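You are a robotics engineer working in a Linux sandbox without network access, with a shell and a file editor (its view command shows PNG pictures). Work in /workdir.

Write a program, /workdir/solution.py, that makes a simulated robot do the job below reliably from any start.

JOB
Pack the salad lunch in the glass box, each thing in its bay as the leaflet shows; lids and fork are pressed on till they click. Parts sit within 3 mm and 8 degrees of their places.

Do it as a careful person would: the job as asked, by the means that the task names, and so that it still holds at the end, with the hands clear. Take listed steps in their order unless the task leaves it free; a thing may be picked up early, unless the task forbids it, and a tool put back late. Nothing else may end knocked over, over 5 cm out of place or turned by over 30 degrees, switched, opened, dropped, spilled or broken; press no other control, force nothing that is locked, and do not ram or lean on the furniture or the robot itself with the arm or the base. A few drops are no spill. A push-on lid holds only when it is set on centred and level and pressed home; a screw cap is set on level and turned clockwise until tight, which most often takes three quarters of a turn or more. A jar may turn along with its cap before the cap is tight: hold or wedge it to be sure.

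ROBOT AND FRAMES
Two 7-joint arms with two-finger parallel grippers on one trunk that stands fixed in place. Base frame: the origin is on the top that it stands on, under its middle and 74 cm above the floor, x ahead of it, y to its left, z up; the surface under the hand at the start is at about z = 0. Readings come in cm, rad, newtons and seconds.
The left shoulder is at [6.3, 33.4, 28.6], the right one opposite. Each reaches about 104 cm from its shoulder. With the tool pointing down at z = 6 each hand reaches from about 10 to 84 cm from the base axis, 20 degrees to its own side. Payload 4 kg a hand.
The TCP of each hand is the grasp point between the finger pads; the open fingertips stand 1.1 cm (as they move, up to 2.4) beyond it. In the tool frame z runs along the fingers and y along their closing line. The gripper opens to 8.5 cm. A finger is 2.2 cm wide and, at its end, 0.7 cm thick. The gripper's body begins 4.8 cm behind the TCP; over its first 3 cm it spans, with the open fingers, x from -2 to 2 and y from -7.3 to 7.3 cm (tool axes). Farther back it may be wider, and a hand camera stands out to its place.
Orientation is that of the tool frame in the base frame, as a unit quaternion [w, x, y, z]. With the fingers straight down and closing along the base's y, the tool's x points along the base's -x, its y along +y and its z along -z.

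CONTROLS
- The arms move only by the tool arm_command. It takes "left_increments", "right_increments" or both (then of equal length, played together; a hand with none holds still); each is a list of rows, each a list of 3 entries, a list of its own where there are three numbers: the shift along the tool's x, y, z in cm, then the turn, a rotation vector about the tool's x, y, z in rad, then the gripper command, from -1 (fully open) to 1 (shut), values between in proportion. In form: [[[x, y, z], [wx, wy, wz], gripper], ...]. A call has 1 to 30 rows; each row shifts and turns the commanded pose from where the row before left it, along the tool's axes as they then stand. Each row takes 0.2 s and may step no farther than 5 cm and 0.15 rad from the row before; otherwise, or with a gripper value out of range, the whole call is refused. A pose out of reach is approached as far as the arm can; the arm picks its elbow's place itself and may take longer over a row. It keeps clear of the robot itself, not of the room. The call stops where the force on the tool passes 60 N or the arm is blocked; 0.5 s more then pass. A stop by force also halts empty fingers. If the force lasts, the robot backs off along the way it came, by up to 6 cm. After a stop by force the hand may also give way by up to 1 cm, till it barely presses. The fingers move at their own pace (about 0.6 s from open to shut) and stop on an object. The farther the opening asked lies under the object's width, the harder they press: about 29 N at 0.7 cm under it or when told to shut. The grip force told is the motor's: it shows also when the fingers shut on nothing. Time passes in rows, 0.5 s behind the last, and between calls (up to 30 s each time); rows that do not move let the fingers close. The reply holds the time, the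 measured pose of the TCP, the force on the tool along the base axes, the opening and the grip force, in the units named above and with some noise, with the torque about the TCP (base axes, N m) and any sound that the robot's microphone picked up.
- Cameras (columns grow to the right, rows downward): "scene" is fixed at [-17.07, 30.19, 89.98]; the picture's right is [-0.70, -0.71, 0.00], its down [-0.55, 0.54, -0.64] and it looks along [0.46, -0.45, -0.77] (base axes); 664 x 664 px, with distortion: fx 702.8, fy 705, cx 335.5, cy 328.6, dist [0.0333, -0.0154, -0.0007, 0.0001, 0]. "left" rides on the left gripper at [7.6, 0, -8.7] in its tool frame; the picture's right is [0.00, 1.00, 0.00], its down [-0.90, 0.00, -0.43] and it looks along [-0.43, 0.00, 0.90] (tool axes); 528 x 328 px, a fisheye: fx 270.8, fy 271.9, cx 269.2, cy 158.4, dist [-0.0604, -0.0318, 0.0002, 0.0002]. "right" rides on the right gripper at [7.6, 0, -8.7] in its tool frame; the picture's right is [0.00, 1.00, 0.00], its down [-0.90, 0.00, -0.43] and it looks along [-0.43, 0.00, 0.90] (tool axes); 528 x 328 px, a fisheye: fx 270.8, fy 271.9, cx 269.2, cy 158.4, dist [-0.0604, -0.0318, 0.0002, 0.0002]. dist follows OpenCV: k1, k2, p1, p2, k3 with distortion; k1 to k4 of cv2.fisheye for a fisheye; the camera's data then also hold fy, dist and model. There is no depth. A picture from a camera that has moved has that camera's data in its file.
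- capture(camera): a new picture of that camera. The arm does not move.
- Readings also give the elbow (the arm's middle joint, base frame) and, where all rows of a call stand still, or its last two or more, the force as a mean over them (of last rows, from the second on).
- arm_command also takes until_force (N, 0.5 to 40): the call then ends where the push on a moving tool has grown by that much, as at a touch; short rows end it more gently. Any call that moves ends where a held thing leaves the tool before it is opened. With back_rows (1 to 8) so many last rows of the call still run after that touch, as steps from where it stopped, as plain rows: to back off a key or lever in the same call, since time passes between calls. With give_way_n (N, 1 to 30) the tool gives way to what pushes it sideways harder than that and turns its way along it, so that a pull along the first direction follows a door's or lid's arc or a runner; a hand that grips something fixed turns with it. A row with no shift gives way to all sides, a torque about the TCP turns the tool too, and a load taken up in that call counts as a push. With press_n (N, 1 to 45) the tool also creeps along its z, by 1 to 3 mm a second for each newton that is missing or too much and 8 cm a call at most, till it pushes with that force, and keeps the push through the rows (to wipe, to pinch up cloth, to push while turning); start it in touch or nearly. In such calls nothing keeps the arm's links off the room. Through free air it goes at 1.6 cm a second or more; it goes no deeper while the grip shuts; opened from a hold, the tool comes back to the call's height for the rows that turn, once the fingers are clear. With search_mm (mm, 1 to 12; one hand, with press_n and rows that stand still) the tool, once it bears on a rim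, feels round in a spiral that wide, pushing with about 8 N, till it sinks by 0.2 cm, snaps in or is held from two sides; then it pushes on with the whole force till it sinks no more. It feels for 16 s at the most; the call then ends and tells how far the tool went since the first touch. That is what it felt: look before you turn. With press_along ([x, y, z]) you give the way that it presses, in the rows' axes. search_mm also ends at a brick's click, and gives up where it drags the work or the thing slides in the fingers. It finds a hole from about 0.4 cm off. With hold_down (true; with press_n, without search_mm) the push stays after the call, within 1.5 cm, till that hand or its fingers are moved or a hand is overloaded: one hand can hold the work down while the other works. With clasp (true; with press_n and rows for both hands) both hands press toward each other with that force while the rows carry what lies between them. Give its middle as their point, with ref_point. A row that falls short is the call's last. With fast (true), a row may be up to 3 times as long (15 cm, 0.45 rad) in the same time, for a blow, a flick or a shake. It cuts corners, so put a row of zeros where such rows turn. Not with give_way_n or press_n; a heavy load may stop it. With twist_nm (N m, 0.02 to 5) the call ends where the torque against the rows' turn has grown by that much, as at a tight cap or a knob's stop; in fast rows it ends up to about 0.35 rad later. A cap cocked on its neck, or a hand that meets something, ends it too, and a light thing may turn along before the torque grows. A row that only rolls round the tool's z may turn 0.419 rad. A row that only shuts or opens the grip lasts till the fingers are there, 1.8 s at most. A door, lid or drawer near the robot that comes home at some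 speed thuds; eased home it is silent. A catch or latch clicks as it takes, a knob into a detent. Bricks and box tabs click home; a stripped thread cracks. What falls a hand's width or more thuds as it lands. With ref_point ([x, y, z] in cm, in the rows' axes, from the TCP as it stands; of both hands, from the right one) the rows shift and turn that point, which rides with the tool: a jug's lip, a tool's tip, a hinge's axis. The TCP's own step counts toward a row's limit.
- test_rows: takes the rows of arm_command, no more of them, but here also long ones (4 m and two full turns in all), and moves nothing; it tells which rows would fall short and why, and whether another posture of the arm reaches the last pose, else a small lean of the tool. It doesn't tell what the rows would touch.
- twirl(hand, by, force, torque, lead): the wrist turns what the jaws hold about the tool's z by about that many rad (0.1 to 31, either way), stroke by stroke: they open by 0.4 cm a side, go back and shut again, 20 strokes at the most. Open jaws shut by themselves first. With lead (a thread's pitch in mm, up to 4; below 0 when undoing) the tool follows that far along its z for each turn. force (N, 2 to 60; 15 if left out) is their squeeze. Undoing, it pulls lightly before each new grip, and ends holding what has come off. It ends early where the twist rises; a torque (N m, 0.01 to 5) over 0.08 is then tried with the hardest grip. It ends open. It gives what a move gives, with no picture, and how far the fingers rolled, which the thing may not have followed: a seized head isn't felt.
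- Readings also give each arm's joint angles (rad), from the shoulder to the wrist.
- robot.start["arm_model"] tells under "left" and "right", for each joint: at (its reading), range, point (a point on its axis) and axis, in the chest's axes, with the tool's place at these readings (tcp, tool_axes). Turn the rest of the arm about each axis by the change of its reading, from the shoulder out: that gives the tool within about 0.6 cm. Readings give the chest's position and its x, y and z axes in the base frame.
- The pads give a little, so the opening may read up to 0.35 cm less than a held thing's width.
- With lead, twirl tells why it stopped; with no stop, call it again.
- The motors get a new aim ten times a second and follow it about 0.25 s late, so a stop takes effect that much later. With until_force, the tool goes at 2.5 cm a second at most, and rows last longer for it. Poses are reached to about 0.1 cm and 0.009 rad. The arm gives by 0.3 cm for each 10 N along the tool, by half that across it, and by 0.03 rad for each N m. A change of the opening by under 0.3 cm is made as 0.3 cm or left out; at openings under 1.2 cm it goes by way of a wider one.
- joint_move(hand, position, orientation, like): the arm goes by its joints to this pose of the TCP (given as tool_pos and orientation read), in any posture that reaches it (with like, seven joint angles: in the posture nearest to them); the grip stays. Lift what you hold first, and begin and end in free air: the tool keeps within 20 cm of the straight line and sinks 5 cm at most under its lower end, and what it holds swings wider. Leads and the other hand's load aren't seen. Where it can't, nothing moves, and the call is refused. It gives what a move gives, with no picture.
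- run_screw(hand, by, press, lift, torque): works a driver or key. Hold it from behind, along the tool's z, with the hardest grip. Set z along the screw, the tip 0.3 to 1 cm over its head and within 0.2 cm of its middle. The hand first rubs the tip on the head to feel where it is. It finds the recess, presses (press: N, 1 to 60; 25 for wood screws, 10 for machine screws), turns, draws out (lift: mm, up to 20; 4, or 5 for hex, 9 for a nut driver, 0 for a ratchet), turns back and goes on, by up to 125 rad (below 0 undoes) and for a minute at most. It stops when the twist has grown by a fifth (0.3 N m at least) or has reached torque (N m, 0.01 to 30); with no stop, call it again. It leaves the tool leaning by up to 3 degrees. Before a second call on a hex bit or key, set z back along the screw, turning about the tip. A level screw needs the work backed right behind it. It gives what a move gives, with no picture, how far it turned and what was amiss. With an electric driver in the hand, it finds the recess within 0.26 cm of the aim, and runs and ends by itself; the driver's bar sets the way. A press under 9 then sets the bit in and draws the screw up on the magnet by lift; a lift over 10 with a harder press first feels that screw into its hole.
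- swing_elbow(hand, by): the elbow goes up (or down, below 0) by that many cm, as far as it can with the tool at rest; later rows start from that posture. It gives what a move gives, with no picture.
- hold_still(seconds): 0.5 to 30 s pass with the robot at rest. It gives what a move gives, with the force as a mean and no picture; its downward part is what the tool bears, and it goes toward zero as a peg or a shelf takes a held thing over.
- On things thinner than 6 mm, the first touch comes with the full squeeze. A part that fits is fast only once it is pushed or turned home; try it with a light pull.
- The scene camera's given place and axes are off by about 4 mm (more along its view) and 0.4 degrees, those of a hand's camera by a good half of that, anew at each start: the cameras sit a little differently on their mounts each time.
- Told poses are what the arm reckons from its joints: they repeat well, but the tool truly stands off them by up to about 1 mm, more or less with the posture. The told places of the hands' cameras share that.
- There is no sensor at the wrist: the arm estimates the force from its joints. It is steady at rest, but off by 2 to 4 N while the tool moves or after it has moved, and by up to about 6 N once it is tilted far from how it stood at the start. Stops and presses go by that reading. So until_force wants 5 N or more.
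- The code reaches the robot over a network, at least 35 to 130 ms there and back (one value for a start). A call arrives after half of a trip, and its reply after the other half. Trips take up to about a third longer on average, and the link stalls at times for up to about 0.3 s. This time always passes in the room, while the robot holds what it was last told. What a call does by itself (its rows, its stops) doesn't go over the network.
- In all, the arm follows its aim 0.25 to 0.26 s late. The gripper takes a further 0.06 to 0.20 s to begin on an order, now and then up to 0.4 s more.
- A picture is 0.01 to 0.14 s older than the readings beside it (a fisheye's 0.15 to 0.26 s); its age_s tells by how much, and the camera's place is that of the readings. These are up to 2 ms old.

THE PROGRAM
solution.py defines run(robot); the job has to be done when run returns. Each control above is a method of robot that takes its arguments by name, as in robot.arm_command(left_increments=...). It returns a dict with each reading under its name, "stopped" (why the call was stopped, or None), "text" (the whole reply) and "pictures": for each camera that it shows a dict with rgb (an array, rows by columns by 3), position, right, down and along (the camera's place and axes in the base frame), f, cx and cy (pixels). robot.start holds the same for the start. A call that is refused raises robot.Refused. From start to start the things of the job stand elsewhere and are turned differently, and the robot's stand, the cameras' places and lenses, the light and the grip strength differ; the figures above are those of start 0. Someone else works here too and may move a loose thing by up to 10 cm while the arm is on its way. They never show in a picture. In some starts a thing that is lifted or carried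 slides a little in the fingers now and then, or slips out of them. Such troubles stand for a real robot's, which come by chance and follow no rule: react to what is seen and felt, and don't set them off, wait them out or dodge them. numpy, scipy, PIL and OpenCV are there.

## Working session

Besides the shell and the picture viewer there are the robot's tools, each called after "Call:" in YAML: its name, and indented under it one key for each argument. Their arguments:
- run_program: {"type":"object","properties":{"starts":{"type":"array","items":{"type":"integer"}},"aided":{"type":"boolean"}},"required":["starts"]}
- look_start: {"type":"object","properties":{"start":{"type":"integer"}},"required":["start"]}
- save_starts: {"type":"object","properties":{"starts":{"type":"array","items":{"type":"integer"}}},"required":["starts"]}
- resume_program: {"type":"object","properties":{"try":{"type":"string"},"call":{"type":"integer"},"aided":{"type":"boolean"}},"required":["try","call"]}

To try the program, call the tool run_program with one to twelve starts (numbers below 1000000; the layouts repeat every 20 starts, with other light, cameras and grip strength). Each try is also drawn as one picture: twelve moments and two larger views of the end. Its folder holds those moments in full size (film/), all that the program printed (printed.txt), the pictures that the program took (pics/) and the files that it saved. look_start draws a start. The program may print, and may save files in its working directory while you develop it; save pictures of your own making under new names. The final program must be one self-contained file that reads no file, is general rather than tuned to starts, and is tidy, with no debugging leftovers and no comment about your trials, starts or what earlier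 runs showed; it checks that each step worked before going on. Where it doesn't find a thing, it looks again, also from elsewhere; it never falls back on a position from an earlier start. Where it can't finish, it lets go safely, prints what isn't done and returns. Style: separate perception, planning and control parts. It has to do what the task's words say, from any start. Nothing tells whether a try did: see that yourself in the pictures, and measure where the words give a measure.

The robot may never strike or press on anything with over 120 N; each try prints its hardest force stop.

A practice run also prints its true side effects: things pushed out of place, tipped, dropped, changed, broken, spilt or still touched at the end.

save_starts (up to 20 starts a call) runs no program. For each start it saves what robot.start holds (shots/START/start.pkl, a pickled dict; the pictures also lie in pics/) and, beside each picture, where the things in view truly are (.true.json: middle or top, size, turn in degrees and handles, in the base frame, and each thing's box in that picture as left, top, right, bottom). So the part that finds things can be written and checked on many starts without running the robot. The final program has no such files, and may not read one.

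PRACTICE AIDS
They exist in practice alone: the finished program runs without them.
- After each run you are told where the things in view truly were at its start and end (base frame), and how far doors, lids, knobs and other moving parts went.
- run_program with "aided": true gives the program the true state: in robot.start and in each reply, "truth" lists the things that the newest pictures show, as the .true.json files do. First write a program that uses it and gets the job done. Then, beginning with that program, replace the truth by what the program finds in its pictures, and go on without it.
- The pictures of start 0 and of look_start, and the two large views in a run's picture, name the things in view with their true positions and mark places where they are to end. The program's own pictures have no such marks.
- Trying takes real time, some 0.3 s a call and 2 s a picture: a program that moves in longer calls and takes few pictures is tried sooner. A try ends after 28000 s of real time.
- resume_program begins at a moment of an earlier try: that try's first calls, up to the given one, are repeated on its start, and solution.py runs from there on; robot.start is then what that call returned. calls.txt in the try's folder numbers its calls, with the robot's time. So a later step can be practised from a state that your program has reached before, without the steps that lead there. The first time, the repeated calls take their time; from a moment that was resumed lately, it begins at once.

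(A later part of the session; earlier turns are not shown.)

```bash
cd /workdir/runs; sed -n '/^#44[0-9] /,/^#59/p' 024_start2/log.txt | cut -c1-170 | grep -v touch | head -24; sed -n '464,472p' 024_start2/calls.txt; sed -n '/^#9[0-9] /,/^#26/p' 024_start15/log.txt | cut -c1-150 | grep -v touch | head -34
```

```text
#446 search short divider True [90, 91, 92] [31.53 33.34  1.47] err [0.13 0.04 0.07] y0 t90/90
#453 measure short divider True [93, 94] (0.81, 178) [31.5  33.31  1.41] err [0.1  0.01 0.01] y0 t90/90
#459 measure short divider True [93, 94, 95, 96] (0.86, 340) [31.51 33.31  1.41] err [0.11 0.01 0.01] y0 t90/90
#459 plan short divider left HANDOVER w4.8 final cost 1.7+1.3+0.0 lean 0/10 open 6.2/1.5 2.6s
#467   grip True 4.81 23.4 last look 97 (0.73, 100) err [ 0.09 -0.01  0.01] y0 t90/90
#470 >> Trying again, since a move was refused: it found no way there; nothing moved.
#475   let go off [-0.01 -0.02 -0.01] 4.81 23.3
#485 measure short divider True [98, 99] (0.83, 178) [31.5  33.34  1.41] err [0.1  0.04 0.01] y0 t90/90
#491 measure short divider True [98, 99, 100, 101] (0.85, 340) [31.5  33.33  1.41] err [0.1  0.03 0.01] y0 t90/90
#491 plan short divider left HANDOVER w4.8 final cost 1.7+1.3+0.0 lean 0/10 open 6.2/1.5 2.4s
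#499   grip True 4.81 22.5 last look 102 (0.71, 100) err [0.09 0.   0.01] y0 t90/90
#502 >> Trying again, since a move was refused: it found no way there; nothing moved.
#507   let go off [-0.   -0.03  0.  ] 4.81 22.3
#517 measure short divider True [103, 104] (0.83, 178) [31.5  33.32  1.41] err [0.1  0.02 0.01] y-0 t90/90
#523 measure short divider True [103, 104, 105, 106] (0.86, 341) [31.51 33.33  1.41] err [0.11 0.03 0.01] y-0 t90/90
#523 plan short divider left HANDOVER w4.8 final cost 1.7+1.3+0.0 lean 0/10 open 6.2/1.5 3.7s
#531   grip True 4.81 23.0 last look 107 (0.71, 100) err [0.09 0.05 0.01] y-0 t90/90
#534 >> Trying again, since a move was refused: it found no way there; nothing moved.
#539   let go off [0.   0.02 0.01] 4.81 22.9
#549 measure short divider True [108, 109] (0.83, 178) [31.49 33.39  1.41] err [ 0.09 -0.01  0.01] y-0 t90/90
#555 measure short divider True [108, 109, 110, 111] (0.86, 340) [31.49 33.39  1.41] err [ 0.09 -0.01  0.01] y-0 t90/90
#555 plan short divider left HANDOVER w4.8 final cost 2.2+1.1+0.0 lean 0/0 open 6.2/1.5 3.2s
#563   grip True 4.81 23.0 last look 112 (0.81, 100) err [ 0.1  -0.02  0.01] y-0 t90/90
#571   grip True 0.36 25.8 last look 112 (0.81, 100) err [  7.03 -15.33  15.97] y90 t45/0
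464 1177.0 s capture
465 1177.8 s arm_command
466 1179.7 s arm_command
467 1181.1 s arm_command
468 1182.3 s arm_command
469 1184.3 s arm_command
470 1185.4 s joint_move
471 1187.6 s arm_command
472 1188.5 s arm_command
#95 measure long divider True [23, 24] (0.84, 187) [34.05 34.1   1.86] err [-0.05  0.    0.06] y-0 t90/90
#101 measure long divider True [23, 24, 25, 26] (0.82, 344) [34.08 34.1   1.88] err [-0.02 -0.    0.08] y-0 t90/90
#101 plan long divider left HANDOVER w4.8 final cost 2.9+0.8+0.0 lean 15/0 open 6.8/1.8 4.8s
#109   grip True 4.8 15.5 last look 27 (0.8, 78) err [-0.01  0.02  0.08] y-0 t90/90
#117   grip True 1.13 25.7 last look 27 (0.8, 78) err [ -4.04 -34.07  17.18] y17 t45/90
#122 >> Trying again, since a move was refused: it found no way there; nothing moved.
#127   let go off [ 0.05 -0.01  0.04] 1.13 25.8
#137 measure long divider True [28, 29] (0.81, 193) [ 41.84 -37.4    0.73] err [-0.16 -0.    0.13] y-1 t90/90
#143 measure long divider True [28, 29, 30, 31] (0.69, 382) [ 41.84 -37.39   0.73] err [-0.16  0.01  0.13] y-1 t90/90
#143 plan long divider right HANDOVER w4.8 final cost 1.7+0.1+0.0 lean 0/20 open 6.8/1.8 3.7s
#151   grip False 4.27 1.4 last look 32 (0.82, 100) err [-0.15 -0.05  0.13] y-1 t90/90
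#152 >> Trying again, since the fingers missed the long divider.
#160 measure long divider True [33, 34] (0.79, 200) [ 41.82 -37.71   0.73] err [-0.08 -0.11  0.13] y-0 t90/90
#166 measure long divider False [33, 34, 35, 36] (0.62, 388) [ 41.82 -37.71   0.73] err [-0.08 -0.11  0.13] y-0 t90/90
#166 search long divider True [36] [ 42.04 -37.51   0.63] err [0.14 0.09 0.03] y-0 t90/90
#166 >> Trying again, since the long divider is not where it was.
#173 measure long divider True [37, 38] (0.82, 200) [ 41.78 -37.64   0.67] err [-0.12 -0.04  0.07] y-0 t90/90
#179 measure long divider True [37, 38, 39, 40] (0.74, 389) [ 41.8  -37.69   0.76] err [-0.1  -0.09  0.16] y-0 t90/90
#179 plan long divider right HANDOVER w4.8 final cost 1.7+0.1+0.0 lean 0/20 open 6.8/1.8 3.7s
#187   grip True 4.32 1.7 last look 41 (0.75, 100) err [-0.09 -0.12  0.16] y-0 t90/90
#195   grip False 0.0 19.5 last look 41 (0.75, 100) err [-11.95  37.59  18.37] y-12 t48/90
#197 >> Trying again, since the long divider did not pass from hand to hand.
#209 search long divider True [42, 43, 44] [ 41.36 -38.53   0.77] err [-0.44 -0.63  0.17] y0 t93/90
#216 measure long divider True [45, 46] (0.86, 200) [ 41.72 -37.91   0.63] err [-0.08 -0.01  0.03] y-1 t90/90
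#222 measure long divider True [45, 46, 47, 48] (0.76, 389) [ 41.71 -37.97   0.76] err [-0.09 -0.07  0.16] y-1 t90/90
#222 plan long divider right HANDOVER w4.8 final cost 1.7+0.1+0.0 lean 0/20 open 6.8/1.8 4.0s
#230   grip False 4.25 0.4 last look 49 (0.72, 100) err [-0.06 -0.11  0.16] y-1 t90/90
#231 >> Trying again, since the fingers missed the long divider.
#239 measure long divider True [50, 51] (0.8, 200) [ 41.59 -38.08   0.77] err [-0.11 -0.08  0.17] y-1 t90/90
#245 measure long divider True [50, 51, 52, 53] (0.62, 387) [ 41.63 -38.09   0.83] err [-0.07 -0.09  0.23] y-1 t90/90
#245 plan long divider right HANDOVER w4.8 final cost 1.4+0.7+0.0 lean 0/10 open 6.8/1.8 3.8s
#254   grip True 4.8 15.1 last look 54 (0.55, 100) err [-0.09 -0.27  0.23] y-1 t90/90
#263   grip True 1.15 25.6 last look 54 (0.55, 100) err [-11.73  37.92  18.47] y11 t46/90
```

```bash
cd /workdir/dev; wc -l parts/*.py; ls; ls ../runs | tail -20
```

```text
   168 parts/10_geometry.py
   113 parts/12_robotmodel.py
   145 parts/14_things.py
   112 parts/20_views.py
   128 parts/22_fit.py
   250 parts/23_search.py
   144 parts/25_world.py
   143 parts/41_paths.py
   313 parts/43_grasps.py
   129 parts/60_hand.py
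   469 parts/70_job.py
  2114 total
ba0.py
base.py
base2.py
build.sh
cal0L.npy
cal0L5.npy
collect.py
data
debug.py
dr.py
e1.py
e2.py
e3.py
e4.py
e5.py
e6.py
e7.py
ed.py
fin.py
g.py
inj.sh
inject.py
jb.py
last.py
leaf.py
lib.py
lying.py
m1.py
mk.sh
mont.py
moves.py
panels.pkl
par.sh
parts
r.sh
shp.py
slips.py
t1.py
t10.py
t11.py
t12.py
t13.py
t14.py
t15.py
t16.py
t17.py
t18.py
t2.py
t20.py
t21.py
t22.py
t3.py
t4.py
t5.py
t6.py
t7.py
t8.py
t9.py
vl.py
x1.py
x2.py
021_start9
022_start15
022_start2
022_start9
023_start0
023_start1
023_start13
023_start15
023_start16
023_start17
023_start18
023_start19
023_start4
023_start5
024_start12
024_start15
024_start2
024_start3
024_start7
024_start9
```

```bash
cd /workdir/dev; cat parts/60_hand.py
```

```text
# =============================================================================================
# Control
# =============================================================================================

TOUCH = 6.0
GENTLE_PINCH, EDGE_PINCH = 0.27, 0.55


class Trouble(Exception):
    """A step did not go as planned; the hand stands still and may try something else."""


class Hand:
    """One arm with its gripper and camera. It keeps track of the pose that it was last told."""

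    def __init__(self, robot, side):
        self.robot, self.side, self.clicks = robot, side, 0
        self.read(robot.start)
        self.aim, self.grip = self.pose, -1.0
        self.camera = Camera()
        self.thing = self.held = self.width = None

    def read(self, reply):
        w, x, y, z = reply[f"{self.side}_orientation"]
        self.pose = frame(reply[f"{self.side}_tool_pos"], Rotation.from_quat([x, y, z, w]).as_matrix())
        self.joints = np.array(reply[f"{self.side}_joint angles"])
        self.opening = reply[f"{self.side}_opening"]
        self.squeeze = reply[f"{self.side}_gripper_force"]
        self.clicks += any(line.startswith("heard") and ("snap" in line or "click" in line)
                           for line in reply["text"].splitlines())
        return reply

    def call(self, control, **arguments):
        try:
            return self.read(control(**arguments))
        except self.robot.Refused as refusal:
            raise Trouble(f"a move was refused: {refusal}") from refusal

    def points(self):
        """Points on the fingers and on what they hold, in the tool frame."""
        load = [] if self.thing is None else [solid.placed(self.held).corners() for solid in self.thing.kind.solids]
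        return np.vstack([finger_points(self.opening)[::3], *load])

    def bulk(self):
        """The arm, its fingers and their load, as obstacles for the other arm."""
        load = [] if self.thing is None else [solid.placed(self.pose @ self.held) for solid in self.thing.kind.solids]
        return arm_solids(self.side, self.joints) + [block(3, self.opening + 3, -5, 2.3).placed(self.pose)] + load

    def look(self):
        """A picture from the hand's camera, once the arm has come to rest."""
        self.call(self.robot.hold_still, seconds=0.5)
        picture = self.robot.capture(camera=self.side)["pictures"][self.side]
        arm = [Cover(solid, None) for solid in arm_solids(self.side, self.joints)[:4]]
        return View(picture, self.camera, self.pose, self.opening, arm)

    def play(self, rows, **options):
        return self.call(self.robot.arm_command, **{f"{self.side}_increments": rows}, **options)

    def still_rows(self, count):
        return [[[0, 0, 0], [0, 0, 0], self.grip]] * count

    def jump(self, stop):
        """Go to a stop by the joints."""
        x, y, z, w = Rotation.from_matrix(stop.tool[:3, :3]).as_quat()
        reply = self.call(self.robot.joint_move, hand=self.side, position=stop.tool[:3, 3].tolist(),
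                          orientation=[w, x, y, z], like=stop.posture.joints.tolist())
        self.aim = self.pose if reply["stopped"] else stop.tool
        if reply["stopped"]:
            raise Trouble(f"the arm stopped: {reply['stopped']}")

    def slide(self, target, step=2.0, until_force=None):
        """Go straight to a pose. Returns False if a touch ended the move before."""
        shift, turn = target[:3, 3] - self.aim[:3, 3], difference(self.aim, target)[3:]
        count = max(math.ceil(np.linalg.norm(shift) / step), math.ceil(np.linalg.norm(turn) / 0.12), 1)
        count = min(count, 30)
        rows = [[(shift @ self.aim[:3, :3] @ rotation(turn * row / count) / count).tolist(),
                 (turn / count).tolist(), self.grip] for row in range(count)]
        reply = self.play(rows, **({"until_force": until_force} if until_force else {}))
        short, astray = "out of reach" in reply["text"], math.dist(self.pose[:3, 3], target[:3, 3]) > 0.5
        self.aim = self.pose if short or astray or reply["stopped"] else target
        if short:
            raise Trouble("the arm fell short of its aim")
        if reply["stopped"] and not (until_force and "as much as was asked" in reply["text"]):
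            raise Trouble(f"the arm stopped: {reply['stopped']}")
        return not reply["stopped"]

    def feel(self, target, step, slack=0.25):
        """Go toward a pose till something is in the way. Returns whether it came within the slack.

        An early touch may be no more than the friction in the arm, so it is tried a second time.
        """
        return any(self.slide(target, step, TOUCH) or math.dist(self.pose[:3, 3], target[:3, 3]) < slack
                   for _ in range(2))

    def set_opening(self, width):
        self.grip = float(np.clip(1 - 2 * width / FULLY_OPEN, -1, 1))
        if self.play(self.still_rows(2))["stopped"]:
            self.aim = self.pose

    def close_on(self, thing, grasp):
        """Shut the fingers on a thing, as hard as it bears. Returns whether they hold it."""
        self.width, edgewise = grasp.width, thing.kind in DIVIDERS and grasp.width > 2
        self.set_opening(self.width - GENTLE_PINCH if thing.kind in SOFT else self.width - EDGE_PINCH if edgewise else 0)
        if thing.kind in SOFT and self.squeeze < 2.5 and self.opening > self.width - 0.4:
            self.set_opening(self.width - GENTLE_PINCH - 0.15)
        if self.holds():
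            self.thing, self.held = thing, centred(thing.kind, inverse(self.pose) @ thing.pose, inverse(grasp.tool))
        return self.holds()

    def holds(self):
        return self.squeeze > 1.0 and abs(self.opening - self.width) < min(0.5, 0.6 * self.width)

    def wipe(self, shift, force):
        """Move along the table while pressing down."""
        rows = [[(shift @ self.aim[:3, :3] / 30).tolist(), [0, 0, 0], self.grip]] * 30
        self.play(rows, press_n=force, press_along=(-UP @ self.pose[:3, :3]).tolist())
        self.aim = self.pose

    def press_down(self, forces, travel):
        """Press harder and harder till something clicks, but sink no farther than the travel."""
        clicks, start = self.clicks, self.pose[2, 3]
        for force in forces:
            self.play(self.still_rows(3), press_n=force, press_along=(-UP @ self.pose[:3, :3]).tolist())
            self.aim = self.pose
            if self.clicks > clicks or start - self.pose[2, 3] > travel:
                break
        return self.clicks > clicks
```

```bash
cd /workdir/dev; cat parts/70_job.py
```

```text
# =============================================================================================
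# The job
# =============================================================================================

SURVEYS = [((44, 22), (29, 22), (14, 22)), ((40, 40), (24, 42), (36, 2), (18, 6))]
PLACE_TOLERANCE, TURN_TOLERANCE = 0.2, 5.5 * DEG
NUDGES = [(0, 0), (0.18, 0), (-0.18, 0), (0, 0.18), (0, -0.18)]
ATTEMPTS, DRAG_FORCE = 16, 6.0


class Job:
    def __init__(self, robot):
        self.hands = {side: Hand(robot, side) for side in SIDES}
        self.world, self.active, self.unsure = World(), self.hands["left"], False

    # ---- moving -----------------------------------------------------------------------------

    def other(self, hand):
        return self.hands[OTHER_SIDE[hand.side]]

    def side_costs(self, penalty):
        """What it costs to use each hand, with a penalty for changing hands."""
        return {side: 0 if hand is self.active else penalty for side, hand in self.hands.items()}

    def obstacles(self, hand):
        """What the hand has to keep clear of on its ways through the air."""
        other = self.other(hand)
        tall = [solid for solid in self.world.solids(hand.thing, other.thing) if solid.corners()[:, 2].max() > 7]
        unseen = LEAFLET_ZONE if self.world.one(LEAFLET).pose is None else []
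        return CLUTTER + MAST + list(COLUMNS.values()) + tall + unseen + other.bulk()

    def travel(self, hand, stop):
        stops = route(hand.side, hand.joints, stop, hand.points(), self.obstacles(hand))
        if stops is None:
            raise Trouble("there is no clear way for the arm")
        for each in stops:
            hand.jump(each)

    def park(self, hand):
        stop = parking_stop(hand.side)
        if math.dist(hand.pose[:3, 3], stop.tool[:3, 3]) > 1:
            self.travel(hand, stop)

    def take_turn(self, side):
        """The hand of this side, once the other one is out of the way."""
        self.park(self.hands[OTHER_SIDE[side]])
        self.active = self.hands[side]
        return self.active

    def rise(self, hand):
        """Straight up, till the hand and its load are above all that stands on the table."""
        missing = CARRYING_HEIGHT - transform(hand.pose, hand.points())[:, 2].min()
        if missing > 0.5:
            hand.slide(shifted(hand.aim, UP * missing))

    # ---- looking ----------------------------------------------------------------------------

    def survey(self, spots, height=50):
        """Views from high above, by both hands."""
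        views = []
        for side in sorted(SIDES, key=lambda side: self.hands[side] is not self.active):
            hand = self.take_turn(side)
            hand.set_opening(FULLY_OPEN)
            for x, y in spots:
                self.travel(hand, survey_stop(side, x, y * OUTWARD[side], height))
                views.append(hand.look())
        return views

    def look_round(self, hand, target, count, distance, slants, used=None):
        """Views of a point from several sides, other than those used so far."""
        used = [] if used is None else used
        for extra in (0, 4, 9):
            stops = viewpoints(hand.side, target, distance + extra, slants, hand.points(), self.obstacles(hand))
            if len(stops) > count:
                break
        else:
            raise Trouble("the hand cannot look at that place")
        views = []
        for _ in range(count):
            used.append(next_azimuth(stops, used, hand.joints))
            self.travel(hand, stops.pop(used[-1]))
            views.append(hand.look())
        return views

    def find(self, things, views):
        """Search the views, and then new ones from elsewhere, till these things are all found."""
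        for spots in (None, SURVEYS[1], SURVEYS[0]):
            views = views + self.survey(spots, 42) if spots else views
            things = [thing for thing in things if not (views and self.world.search(thing, views))]
            if not things:
                break
        return things

    def get_ready(self):
        """Find everything, and learn from the box how the cameras sit on the hands."""
        world = self.world
        self.take_turn(min(SIDES, key=lambda side: self.hands[side].pose[1, 3] * OUTWARD[side]))
        views = self.survey(SURVEYS[0])
        for hand in self.hands.values():
            hand.camera.balance([view for view in views if view.camera is hand.camera])
        if world.box in self.find([world.one(LEAFLET), world.one(BOX_LID), world.box], views):
            raise Trouble("the box is not to be found")
        if world.box.pose[1, 0] > 0:
            world.box.pose = world.box.pose @ level(0, 0, 0, math.pi)
        for side in sorted(SIDES, key=lambda side: self.hands[side] is not self.active):
            views += self.calibrate(self.take_turn(side))
        self.find([thing for thing in world.things if thing is not world.box], views)
        world.rails = [DIVIDER_RAIL.placed(thing.pose) for thing in world.known() if thing.kind in DIVIDERS]

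    def calibrate(self, hand):
        box = self.world.box
        for _ in range(3):
            views = self.look_round(hand, box.middle - UP * 1.5, 5, 27, (24, 34, 14))
            found = calibrate(hand.camera, box.pose, views, self.world.covers(box))
            if found.score > 0.6:
                self.world.put(box, found.pose)
                return views
            hand.camera.offset[:] = 0
            self.find([box], views[-2:])
        raise Trouble("the box cannot be measured")

    def locate(self, hand, thing):
        """Measure a thing closely, and make sure that its neighbours are still where they were."""
        world, used = self.world, []
        hand.set_opening(FULLY_OPEN)
        distance = 20 + 0.3 * thing.kind.size[0]
        slants = (14, 24, 34) if world.box.outside(*thing.middle[:2]) < 0 else (24, 34, 14)
        views = self.look_round(hand, thing.middle, 2, distance, slants, used)
        agreed = world.measure(thing, views)
        if agreed and tilt_of(thing.pose) > 8 * DEG or not agreed and world.measure(thing, views[-1:]):
            views = views[-1 - agreed:] + self.look_round(hand, thing.middle, 2, distance + 2, (34, 24, 14), used)
            agreed = world.measure(thing, views)
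        if not agreed:
            self.find_anew(thing, views[-1:])
            raise Trouble(f"the {thing.kind.name} is not where it was")
        self.check_neighbours(thing, views)

    def find_anew(self, thing, views):
        """Search for a thing that is not where it seemed to be, and do not be misled there twice."""
        seemed, thing.handled = thing.middle, False
        if self.find([thing], views):
            thing.pose = None
        elif math.dist(seemed, thing.middle) < 1:
            thing.mistakes.append(seemed)

    def check_neighbours(self, thing, views):
        world = self.world
        loose = [other for other in world.known(thing) if not other.packed and other.kind is not LEAFLET
                 and math.dist(other.middle, thing.middle) < 25]
        gone = [other for other in loose if not world.follow(other, views)]
        self.find(gone, views)

    # ---- handling ---------------------------------------------------------------------------

    def pick(self, hand, thing, move):
        """Take the thing, after a last look from just above it."""
        site, kind = move.pick, thing.kind
        hand.set_opening(site.opening)
        self.travel(hand, site.high)
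        if not hand.feel(site.near, 1.0):
            raise Trouble("the fingers met something above the thing")
        spread = STILL * (2, 2, 1, 1, 1, 1.5)
        seen = refit(kind, thing.pose, [hand.look()], self.world.covers(thing), spread, (9, 6, 4, 3, 2))
        if seen.count > WELL_SEEN and seen.score < POOR_FIT:
            raise Trouble(f"the {kind.name} has moved")
        if seen.score > GOOD_FIT:
            thing.pose = seen.pose
        tool = thing.pose @ move.grasp.tool
        hand.slide(shifted(tool, site.near[:3, 3] - site.tool[:3, 3]))
        if not hand.feel(tool, 0.3):
            raise Trouble(f"the fingers met something beside the {kind.name}")
        if not hand.close_on(thing, move.grasp):
            hand.set_opening(site.opening)
            raise Trouble(f"the fingers missed the {kind.name}")
        hand.slide(site.near, 0.6)
        hand.slide(site.high.tool, 1.2)

    def hand_over(self, giver, meeting):
        """Pass the held thing to the other hand in the air. Returns that hand."""
        taker, thing, grasp = self.other(giver), giver.thing, meeting.grasp
        self.travel(giver, meeting.giver)
        thing.pose = giver.pose @ giver.held
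        taker.set_opening(grasp.width + TAKING_SPARE)
        self.travel(taker, meeting.taker)
        leaver, width = taker, grasp.width
        try:
            if not (taker.feel(thing.pose @ grasp.tool, 0.7) and taker.close_on(thing, grasp)):
                raise Trouble(f"the {thing.kind.name} did not pass from hand to hand")
            giver.thing, leaver, width, self.active = None, giver, giver.width, taker
        finally:
            leaver.set_opening(width + TAKING_SPARE)
            leaver.slide(leaver.aim @ frame(-STAND_OFF * UP), 1.0)
        return self.take_turn(taker.side)

    def check_hold(self, hand):
        """Make sure that the hand still holds its thing. Returns whether the box is where it was."""
        thing, view = hand.thing, hand.look()
        if not hand.holds():
            raise Trouble(f"the {thing.kind.name} has slipped out")
        thing.pose = hand.pose @ hand.held
        return self.world.follow(self.world.one(BOX_LID) if thing.kind is FORK else self.world.box, [view])

    def set_down(self, hand, move, goals, place):
        """Bring the held thing to a goal. With a place, the goals follow what holds that place."""
        thing, site, goal = hand.thing, move.drop, move.goal
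        for _ in range(3):
            self.travel(hand, site.high)
            hand.slide(site.near, 1.0)
            before = self.goal_of(place, thing) if place else np.eye(4)
            if self.check_hold(hand):
                goal = (self.goal_of(place, thing) if place else np.eye(4)) @ inverse(before) @ goal
                if self.lower(hand, goal, site, place is not None):
                    return
                self.rise(hand)
            else:
                self.rise(hand)
                self.relocate_box(hand)
            grasp = Grasp(inverse(hand.held), hand.width)
            goals = alike_poses(thing.kind, self.goal_of(place, thing)) if place else goals
            site, goal = Planner(self.world, thing).best_drop(hand.side, grasp, goals)
            if site is None:
                break
        raise Trouble(f"the {thing.kind.name} does not go into its place")

    def lower(self, hand, goal, site, final):
        """Lower the held thing onto its goal, press it home if it clicks there, and let go.

        A thing that has slid down in the fingers meets its support early; soft ones slide back.
        """
        thing = hand.thing
        tool, clicks = goal @ inverse(hand.held), hand.clicks
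        pressing = final and thing.kind in CLICKING and not thing.clicked
        hand.slide(shifted(tool, UP * (site.near[2, 3] - site.tool[2, 3])))
        if final and thing.kind is SHORT_DIVIDER:
            inward = 0.2 * unit((self.world.box.middle - goal[:3, 3]) * (1, 1, 0))
            hand.slide(shifted(tool, UP * 7.0 + inward))
            if not (hand.feel(shifted(tool, UP * 5.3 + inward), 0.2) and hand.feel(shifted(tool, UP * 5.0), 0.1)):
                return False
        early = 0.55 if pressing else 1.6
        for nudge in NUDGES if final and thing.kind not in SOFT else NUDGES[:1]:
            aim = shifted(tool, goal[:3, :2] @ nudge)
            if any(nudge):
                hand.slide(shifted(aim, UP * (hand.pose[2, 3] - tool[2, 3] + 0.5)))
            if hand.feel(shifted(aim, UP * early), 0.3, 0.05):
                break
        else:
            return False
        hand.feel(shifted(aim, UP * (0.03 if thing.kind in SOFT else -0.6)), 0.1, 0.75)
        if pressing and hand.pose[2, 3] < aim[2, 3] - 0.4:
            return False
        if pressing and hand.clicks == clicks:
            hand.press_down((10, 15, 19, 23, 27), 0.25)
        thing.pose, thing.handled, thing.presses = goal, True, 0
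        self.let_go(hand, site.opening)
        thing.clicked |= pressing and hand.clicks > clicks
        return True

    def let_go(self, hand, opening):
        hand.thing = None
        hand.set_opening(opening)
        self.lift_off(hand)

    def lift_off(self, hand):
        hand.slide(shifted(hand.aim, UP * 4), 0.8)
        self.rise(hand)

    def relocate_box(self, hand):
        box = self.world.box
        for _ in range(2):
            views = self.look_round(hand, box.middle, 2, 30, (14, 24))
            hand.thing.pose = hand.pose @ hand.held
            if self.world.measure(box, views):
                return
            self.world.search(box, views)
        raise Trouble("the box is not where it was")

    def touch_top(self, thing, shifts):
        """Set the shut fingertips on the middle of a thing. Returns the hand, and the shift that it can make."""
        stroke = Planner(self.world, thing).best_stroke(shifts, self.side_costs(0.3))
        if stroke is None:
            raise Trouble(f"the fingers cannot get at the {thing.kind.name}")
        hand, site = self.take_turn(stroke.side), stroke.site
        hand.set_opening(0)
        self.travel(hand, site.high)
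        if not (hand.feel(site.near, 1.0) and hand.feel(shifted(site.tool, -UP * 0.7), 0.1, 1.2)):
            raise Trouble(f"the fingers met something above the {thing.kind.name}")
        return hand, stroke.shift

    def press_home(self, thing):
        hand, _ = self.touch_top(thing, [0 * UP])
        thing.clicked = hand.press_down((15, 22, 29, 36), 0.5)
        thing.presses += 1
        self.lift_off(hand)

    def drag(self, thing):
        """Draw a flat thing to where the fingers have room for it."""
        hand, shift = self.touch_top(thing, Planner(self.world, thing).drags()[:60:5])
        hand.wipe(shift, DRAG_FORCE)
        thing.pose, thing.handled = shifted(thing.pose, shift), False
        self.lift_off(hand)

    def carry(self, thing, move, goals, place, failures):
        """Make a move. It is the last one for the thing if it ends at one of the goals."""
        hand, thing.origin = self.take_turn(move.side), thing.pose
        failures.append(move.pick.tool)
        self.pick(hand, thing, move)
        failures.pop()
        if move.meeting:
            hand = self.hand_over(hand, move.meeting)
        final = any(move.goal is goal for goal in goals)
        self.set_down(hand, move, goals if final else [move.goal], place if final else None)

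    def put_aside(self, hand):
        """Leave the held thing where it came from, or at a free spot, or else right below."""
        thing, grasp = hand.thing, Grasp(inverse(hand.held), hand.width)
        planner = Planner(self.world, thing)
        for goals in ([thing.origin], planner.resting_poses(np.eye(3)), planner.resting_poses(thing.origin[:3, :3])):
            site, goal = planner.best_drop(hand.side, grasp, goals)
            if site and route(hand.side, hand.joints, site.high, hand.points(), self.obstacles(hand)):
                self.travel(hand, site.high)
                hand.slide(site.near, 1.0)
                if self.lower(hand, goal, site, False):
                    return
                break
        hand.feel(shifted(hand.aim, -UP * transform(hand.pose, hand.points())[:, 2].min()), 0.4)
        thing.pose = hand.pose @ hand.held
        self.let_go(hand, hand.width + 1.2)

    def recover(self):
        """After trouble: come up clear of the things, and empty the hand or look for what it lost."""
        hand, thing = self.active, self.active.thing
        if thing and not hand.holds():
            x, y, _ = transform(hand.pose @ hand.held, thing.kind.middle)
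            hand.thing, thing.pose, thing.handled, thing.mistakes = None, None, False, []
            thing.dropped, self.unsure = True, self.unsure or self.world.box.outside(x, y) < 8
            self.rise(hand)
            hand.set_opening(FULLY_OPEN)
            self.find([thing], self.look_round(self.take_turn(hand.side), np.array([x, y, 2]), 3, 32, (14, 24, 34)))
        self.rise(hand)
        if hand.thing:
            self.put_aside(self.take_turn(hand.side))

    # ---- the steps --------------------------------------------------------------------------

    def goal_of(self, place, thing=None):
        """Where a place is now. A pot lid that has clicked on takes its pot to the pot's own place."""
        if thing and thing.clicked and place.holder in POTS:
            return self.goal_of(next(step for step in LEAFLET_STEPS if step.kind is place.holder)) @ place.pose
        return self.world.one(place.holder).pose @ place.pose

    def sits(self, thing, place):
        """Whether the thing was last seen at its place."""
        kind, goal = thing.kind, self.goal_of(place, thing)
        off = transform(inverse(goal), thing.middle) - kind.middle
        turns = [np.linalg.norm(difference(pose, thing.pose)[3:]) for pose in alike_poses(kind, goal)]
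        turn = min(turns) if kind.period else tilt_of(thing.pose)
        slack = 3 if thing.clicked and kind is not POT_LID else 1
        return (np.linalg.norm(off[:2]) < slack * PLACE_TOLERANCE and abs(off[2]) < slack * 0.35
                and turn < slack * TURN_TOLERANCE)

    def choose(self, place):
        """Of the things of its kind that are still loose, the one to put at a place."""
        things = [thing for thing in self.world.things if thing.kind is place.kind and not thing.packed]
        return min(things, key=lambda thing: math.dist(thing.middle, self.world.box.middle)
                   if thing.pose is not None else math.inf)

    def advance(self, thing, place, failures):
        """Look at the thing and do the next thing that it needs. Returns True if it needs nothing."""
        if thing.pose is None and self.find([thing], []):
            raise Trouble(f"the {thing.kind.name} is not to be found")

        def plan(penalty):
            goals = alike_poses(thing.kind, self.goal_of(place, thing))
            return Planner(self.world, thing, failures).next_move(goals, self.side_costs(penalty)), goals

        near_place = math.dist(thing.pose[:3, 3], self.goal_of(place)[:3, 3]) < 1
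        rough = None if near_place else plan(0.1)[0]
        side = rough.side if rough else self.active.side
        if reach_to(side, thing.middle) > HANDY:
            side = min(SIDES, key=lambda side: reach_to(side, thing.middle))
        self.locate(self.take_turn(side), thing)
        if self.sits(thing, place):
            if thing.kind not in CLICKING or thing.clicked:
                return True
            if thing.presses < 2:
                self.press_home(thing)
                return False
            if thing.kind is FORK:
                # Its two faces look alike, but it clicks in only with the right one up.
                thing.pose = FORK.turned(thing.pose, about_x(math.pi))
        move, goals = plan(0.7)
        if move:
            self.carry(thing, move, goals, place, failures)
        elif thing.kind in DIVIDERS + CLICKING and not thing.clicked:
            self.drag(thing)
        elif not self.make_room(thing, goals):
            raise Trouble(f"the {thing.kind.name} cannot be gripped where it is")
        return False

    def make_room(self, thing, goals):
        """Move a loose neighbour to a free spot if it keeps the fingers from the thing."""
        world, costs = self.world, dict.fromkeys(SIDES, 0)
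        for other in sorted(world.known(thing), key=lambda other: other.outside(*thing.middle[:2])):
            if other.packed or other.kind in FIXTURES + DIVIDERS or other.outside(*thing.middle[:2]) > 11:
                continue
            if Planner(world, thing, without=other).next_move(goals, costs):
                self.locate(self.take_turn(min(SIDES, key=lambda side: reach_to(side, other.middle))), other)
                planner = Planner(world, other)
                if move := planner.best_move(other.pose, planner.resting_poses(np.eye(3)), costs):
                    self.carry(other, move, [], None, [])
                    return True
        return False

    def pack(self, thing, place):
        failures, last_trouble = [], f"the {thing.kind.name} does not stay at its place"
        thing.packed = False
        for _ in range(ATTEMPTS):
            try:
                self.recover()
                if self.advance(thing, place, failures):
                    thing.packed = True
                    if thing.kind is BOX_LID and thing.pose[:3, 0] @ self.world.box.pose[:3, 0] < 0:
                        thing.pose = thing.pose @ level(0, 0, 0, math.pi)
                    return
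            except Trouble as trouble:
                last_trouble = trouble
                print(f"Trying again, since {trouble}.")
        raise Trouble(str(last_trouble))

    def inspect(self, done):
        """Something has fallen near the open box: see again to the food and the pots in it."""
        self.unsure = False
        lidded = [place.holder for _, place in done]
        for thing, place in done:
            if thing.kind not in DIVIDERS + tuple(lidded) and BOX_LID not in (each.kind for each, _ in done):
                self.pack(thing, place)

    def run(self):
        done = []
        try:
            self.get_ready()
            for place in LEAFLET_STEPS:
                thing = self.choose(place)
                self.pack(thing, place)
                if self.unsure:
                    self.inspect(done + [(thing, place)])
                done.append((thing, place))
            print("The lunch is packed.")
        except Trouble as trouble:
            missing = ", ".join(place.kind.name for place in LEAFLET_STEPS[len(done):])
            print(f"Giving up, since {trouble}. Not packed: {missing}.")
        self.withdraw()

    def withdraw(self):
        """Let go of all, and take the hands clear."""
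        for hand in (self.active, self.other(self.active)):
            try:
                self.rise(hand)
                if hand.thing and hand.holds():
                    self.put_aside(hand)
                self.park(hand)
            except Trouble as trouble:
                print(f"The {hand.side} hand stays where it is, since {trouble}.")


def run(robot):
    Job(robot).run()
```

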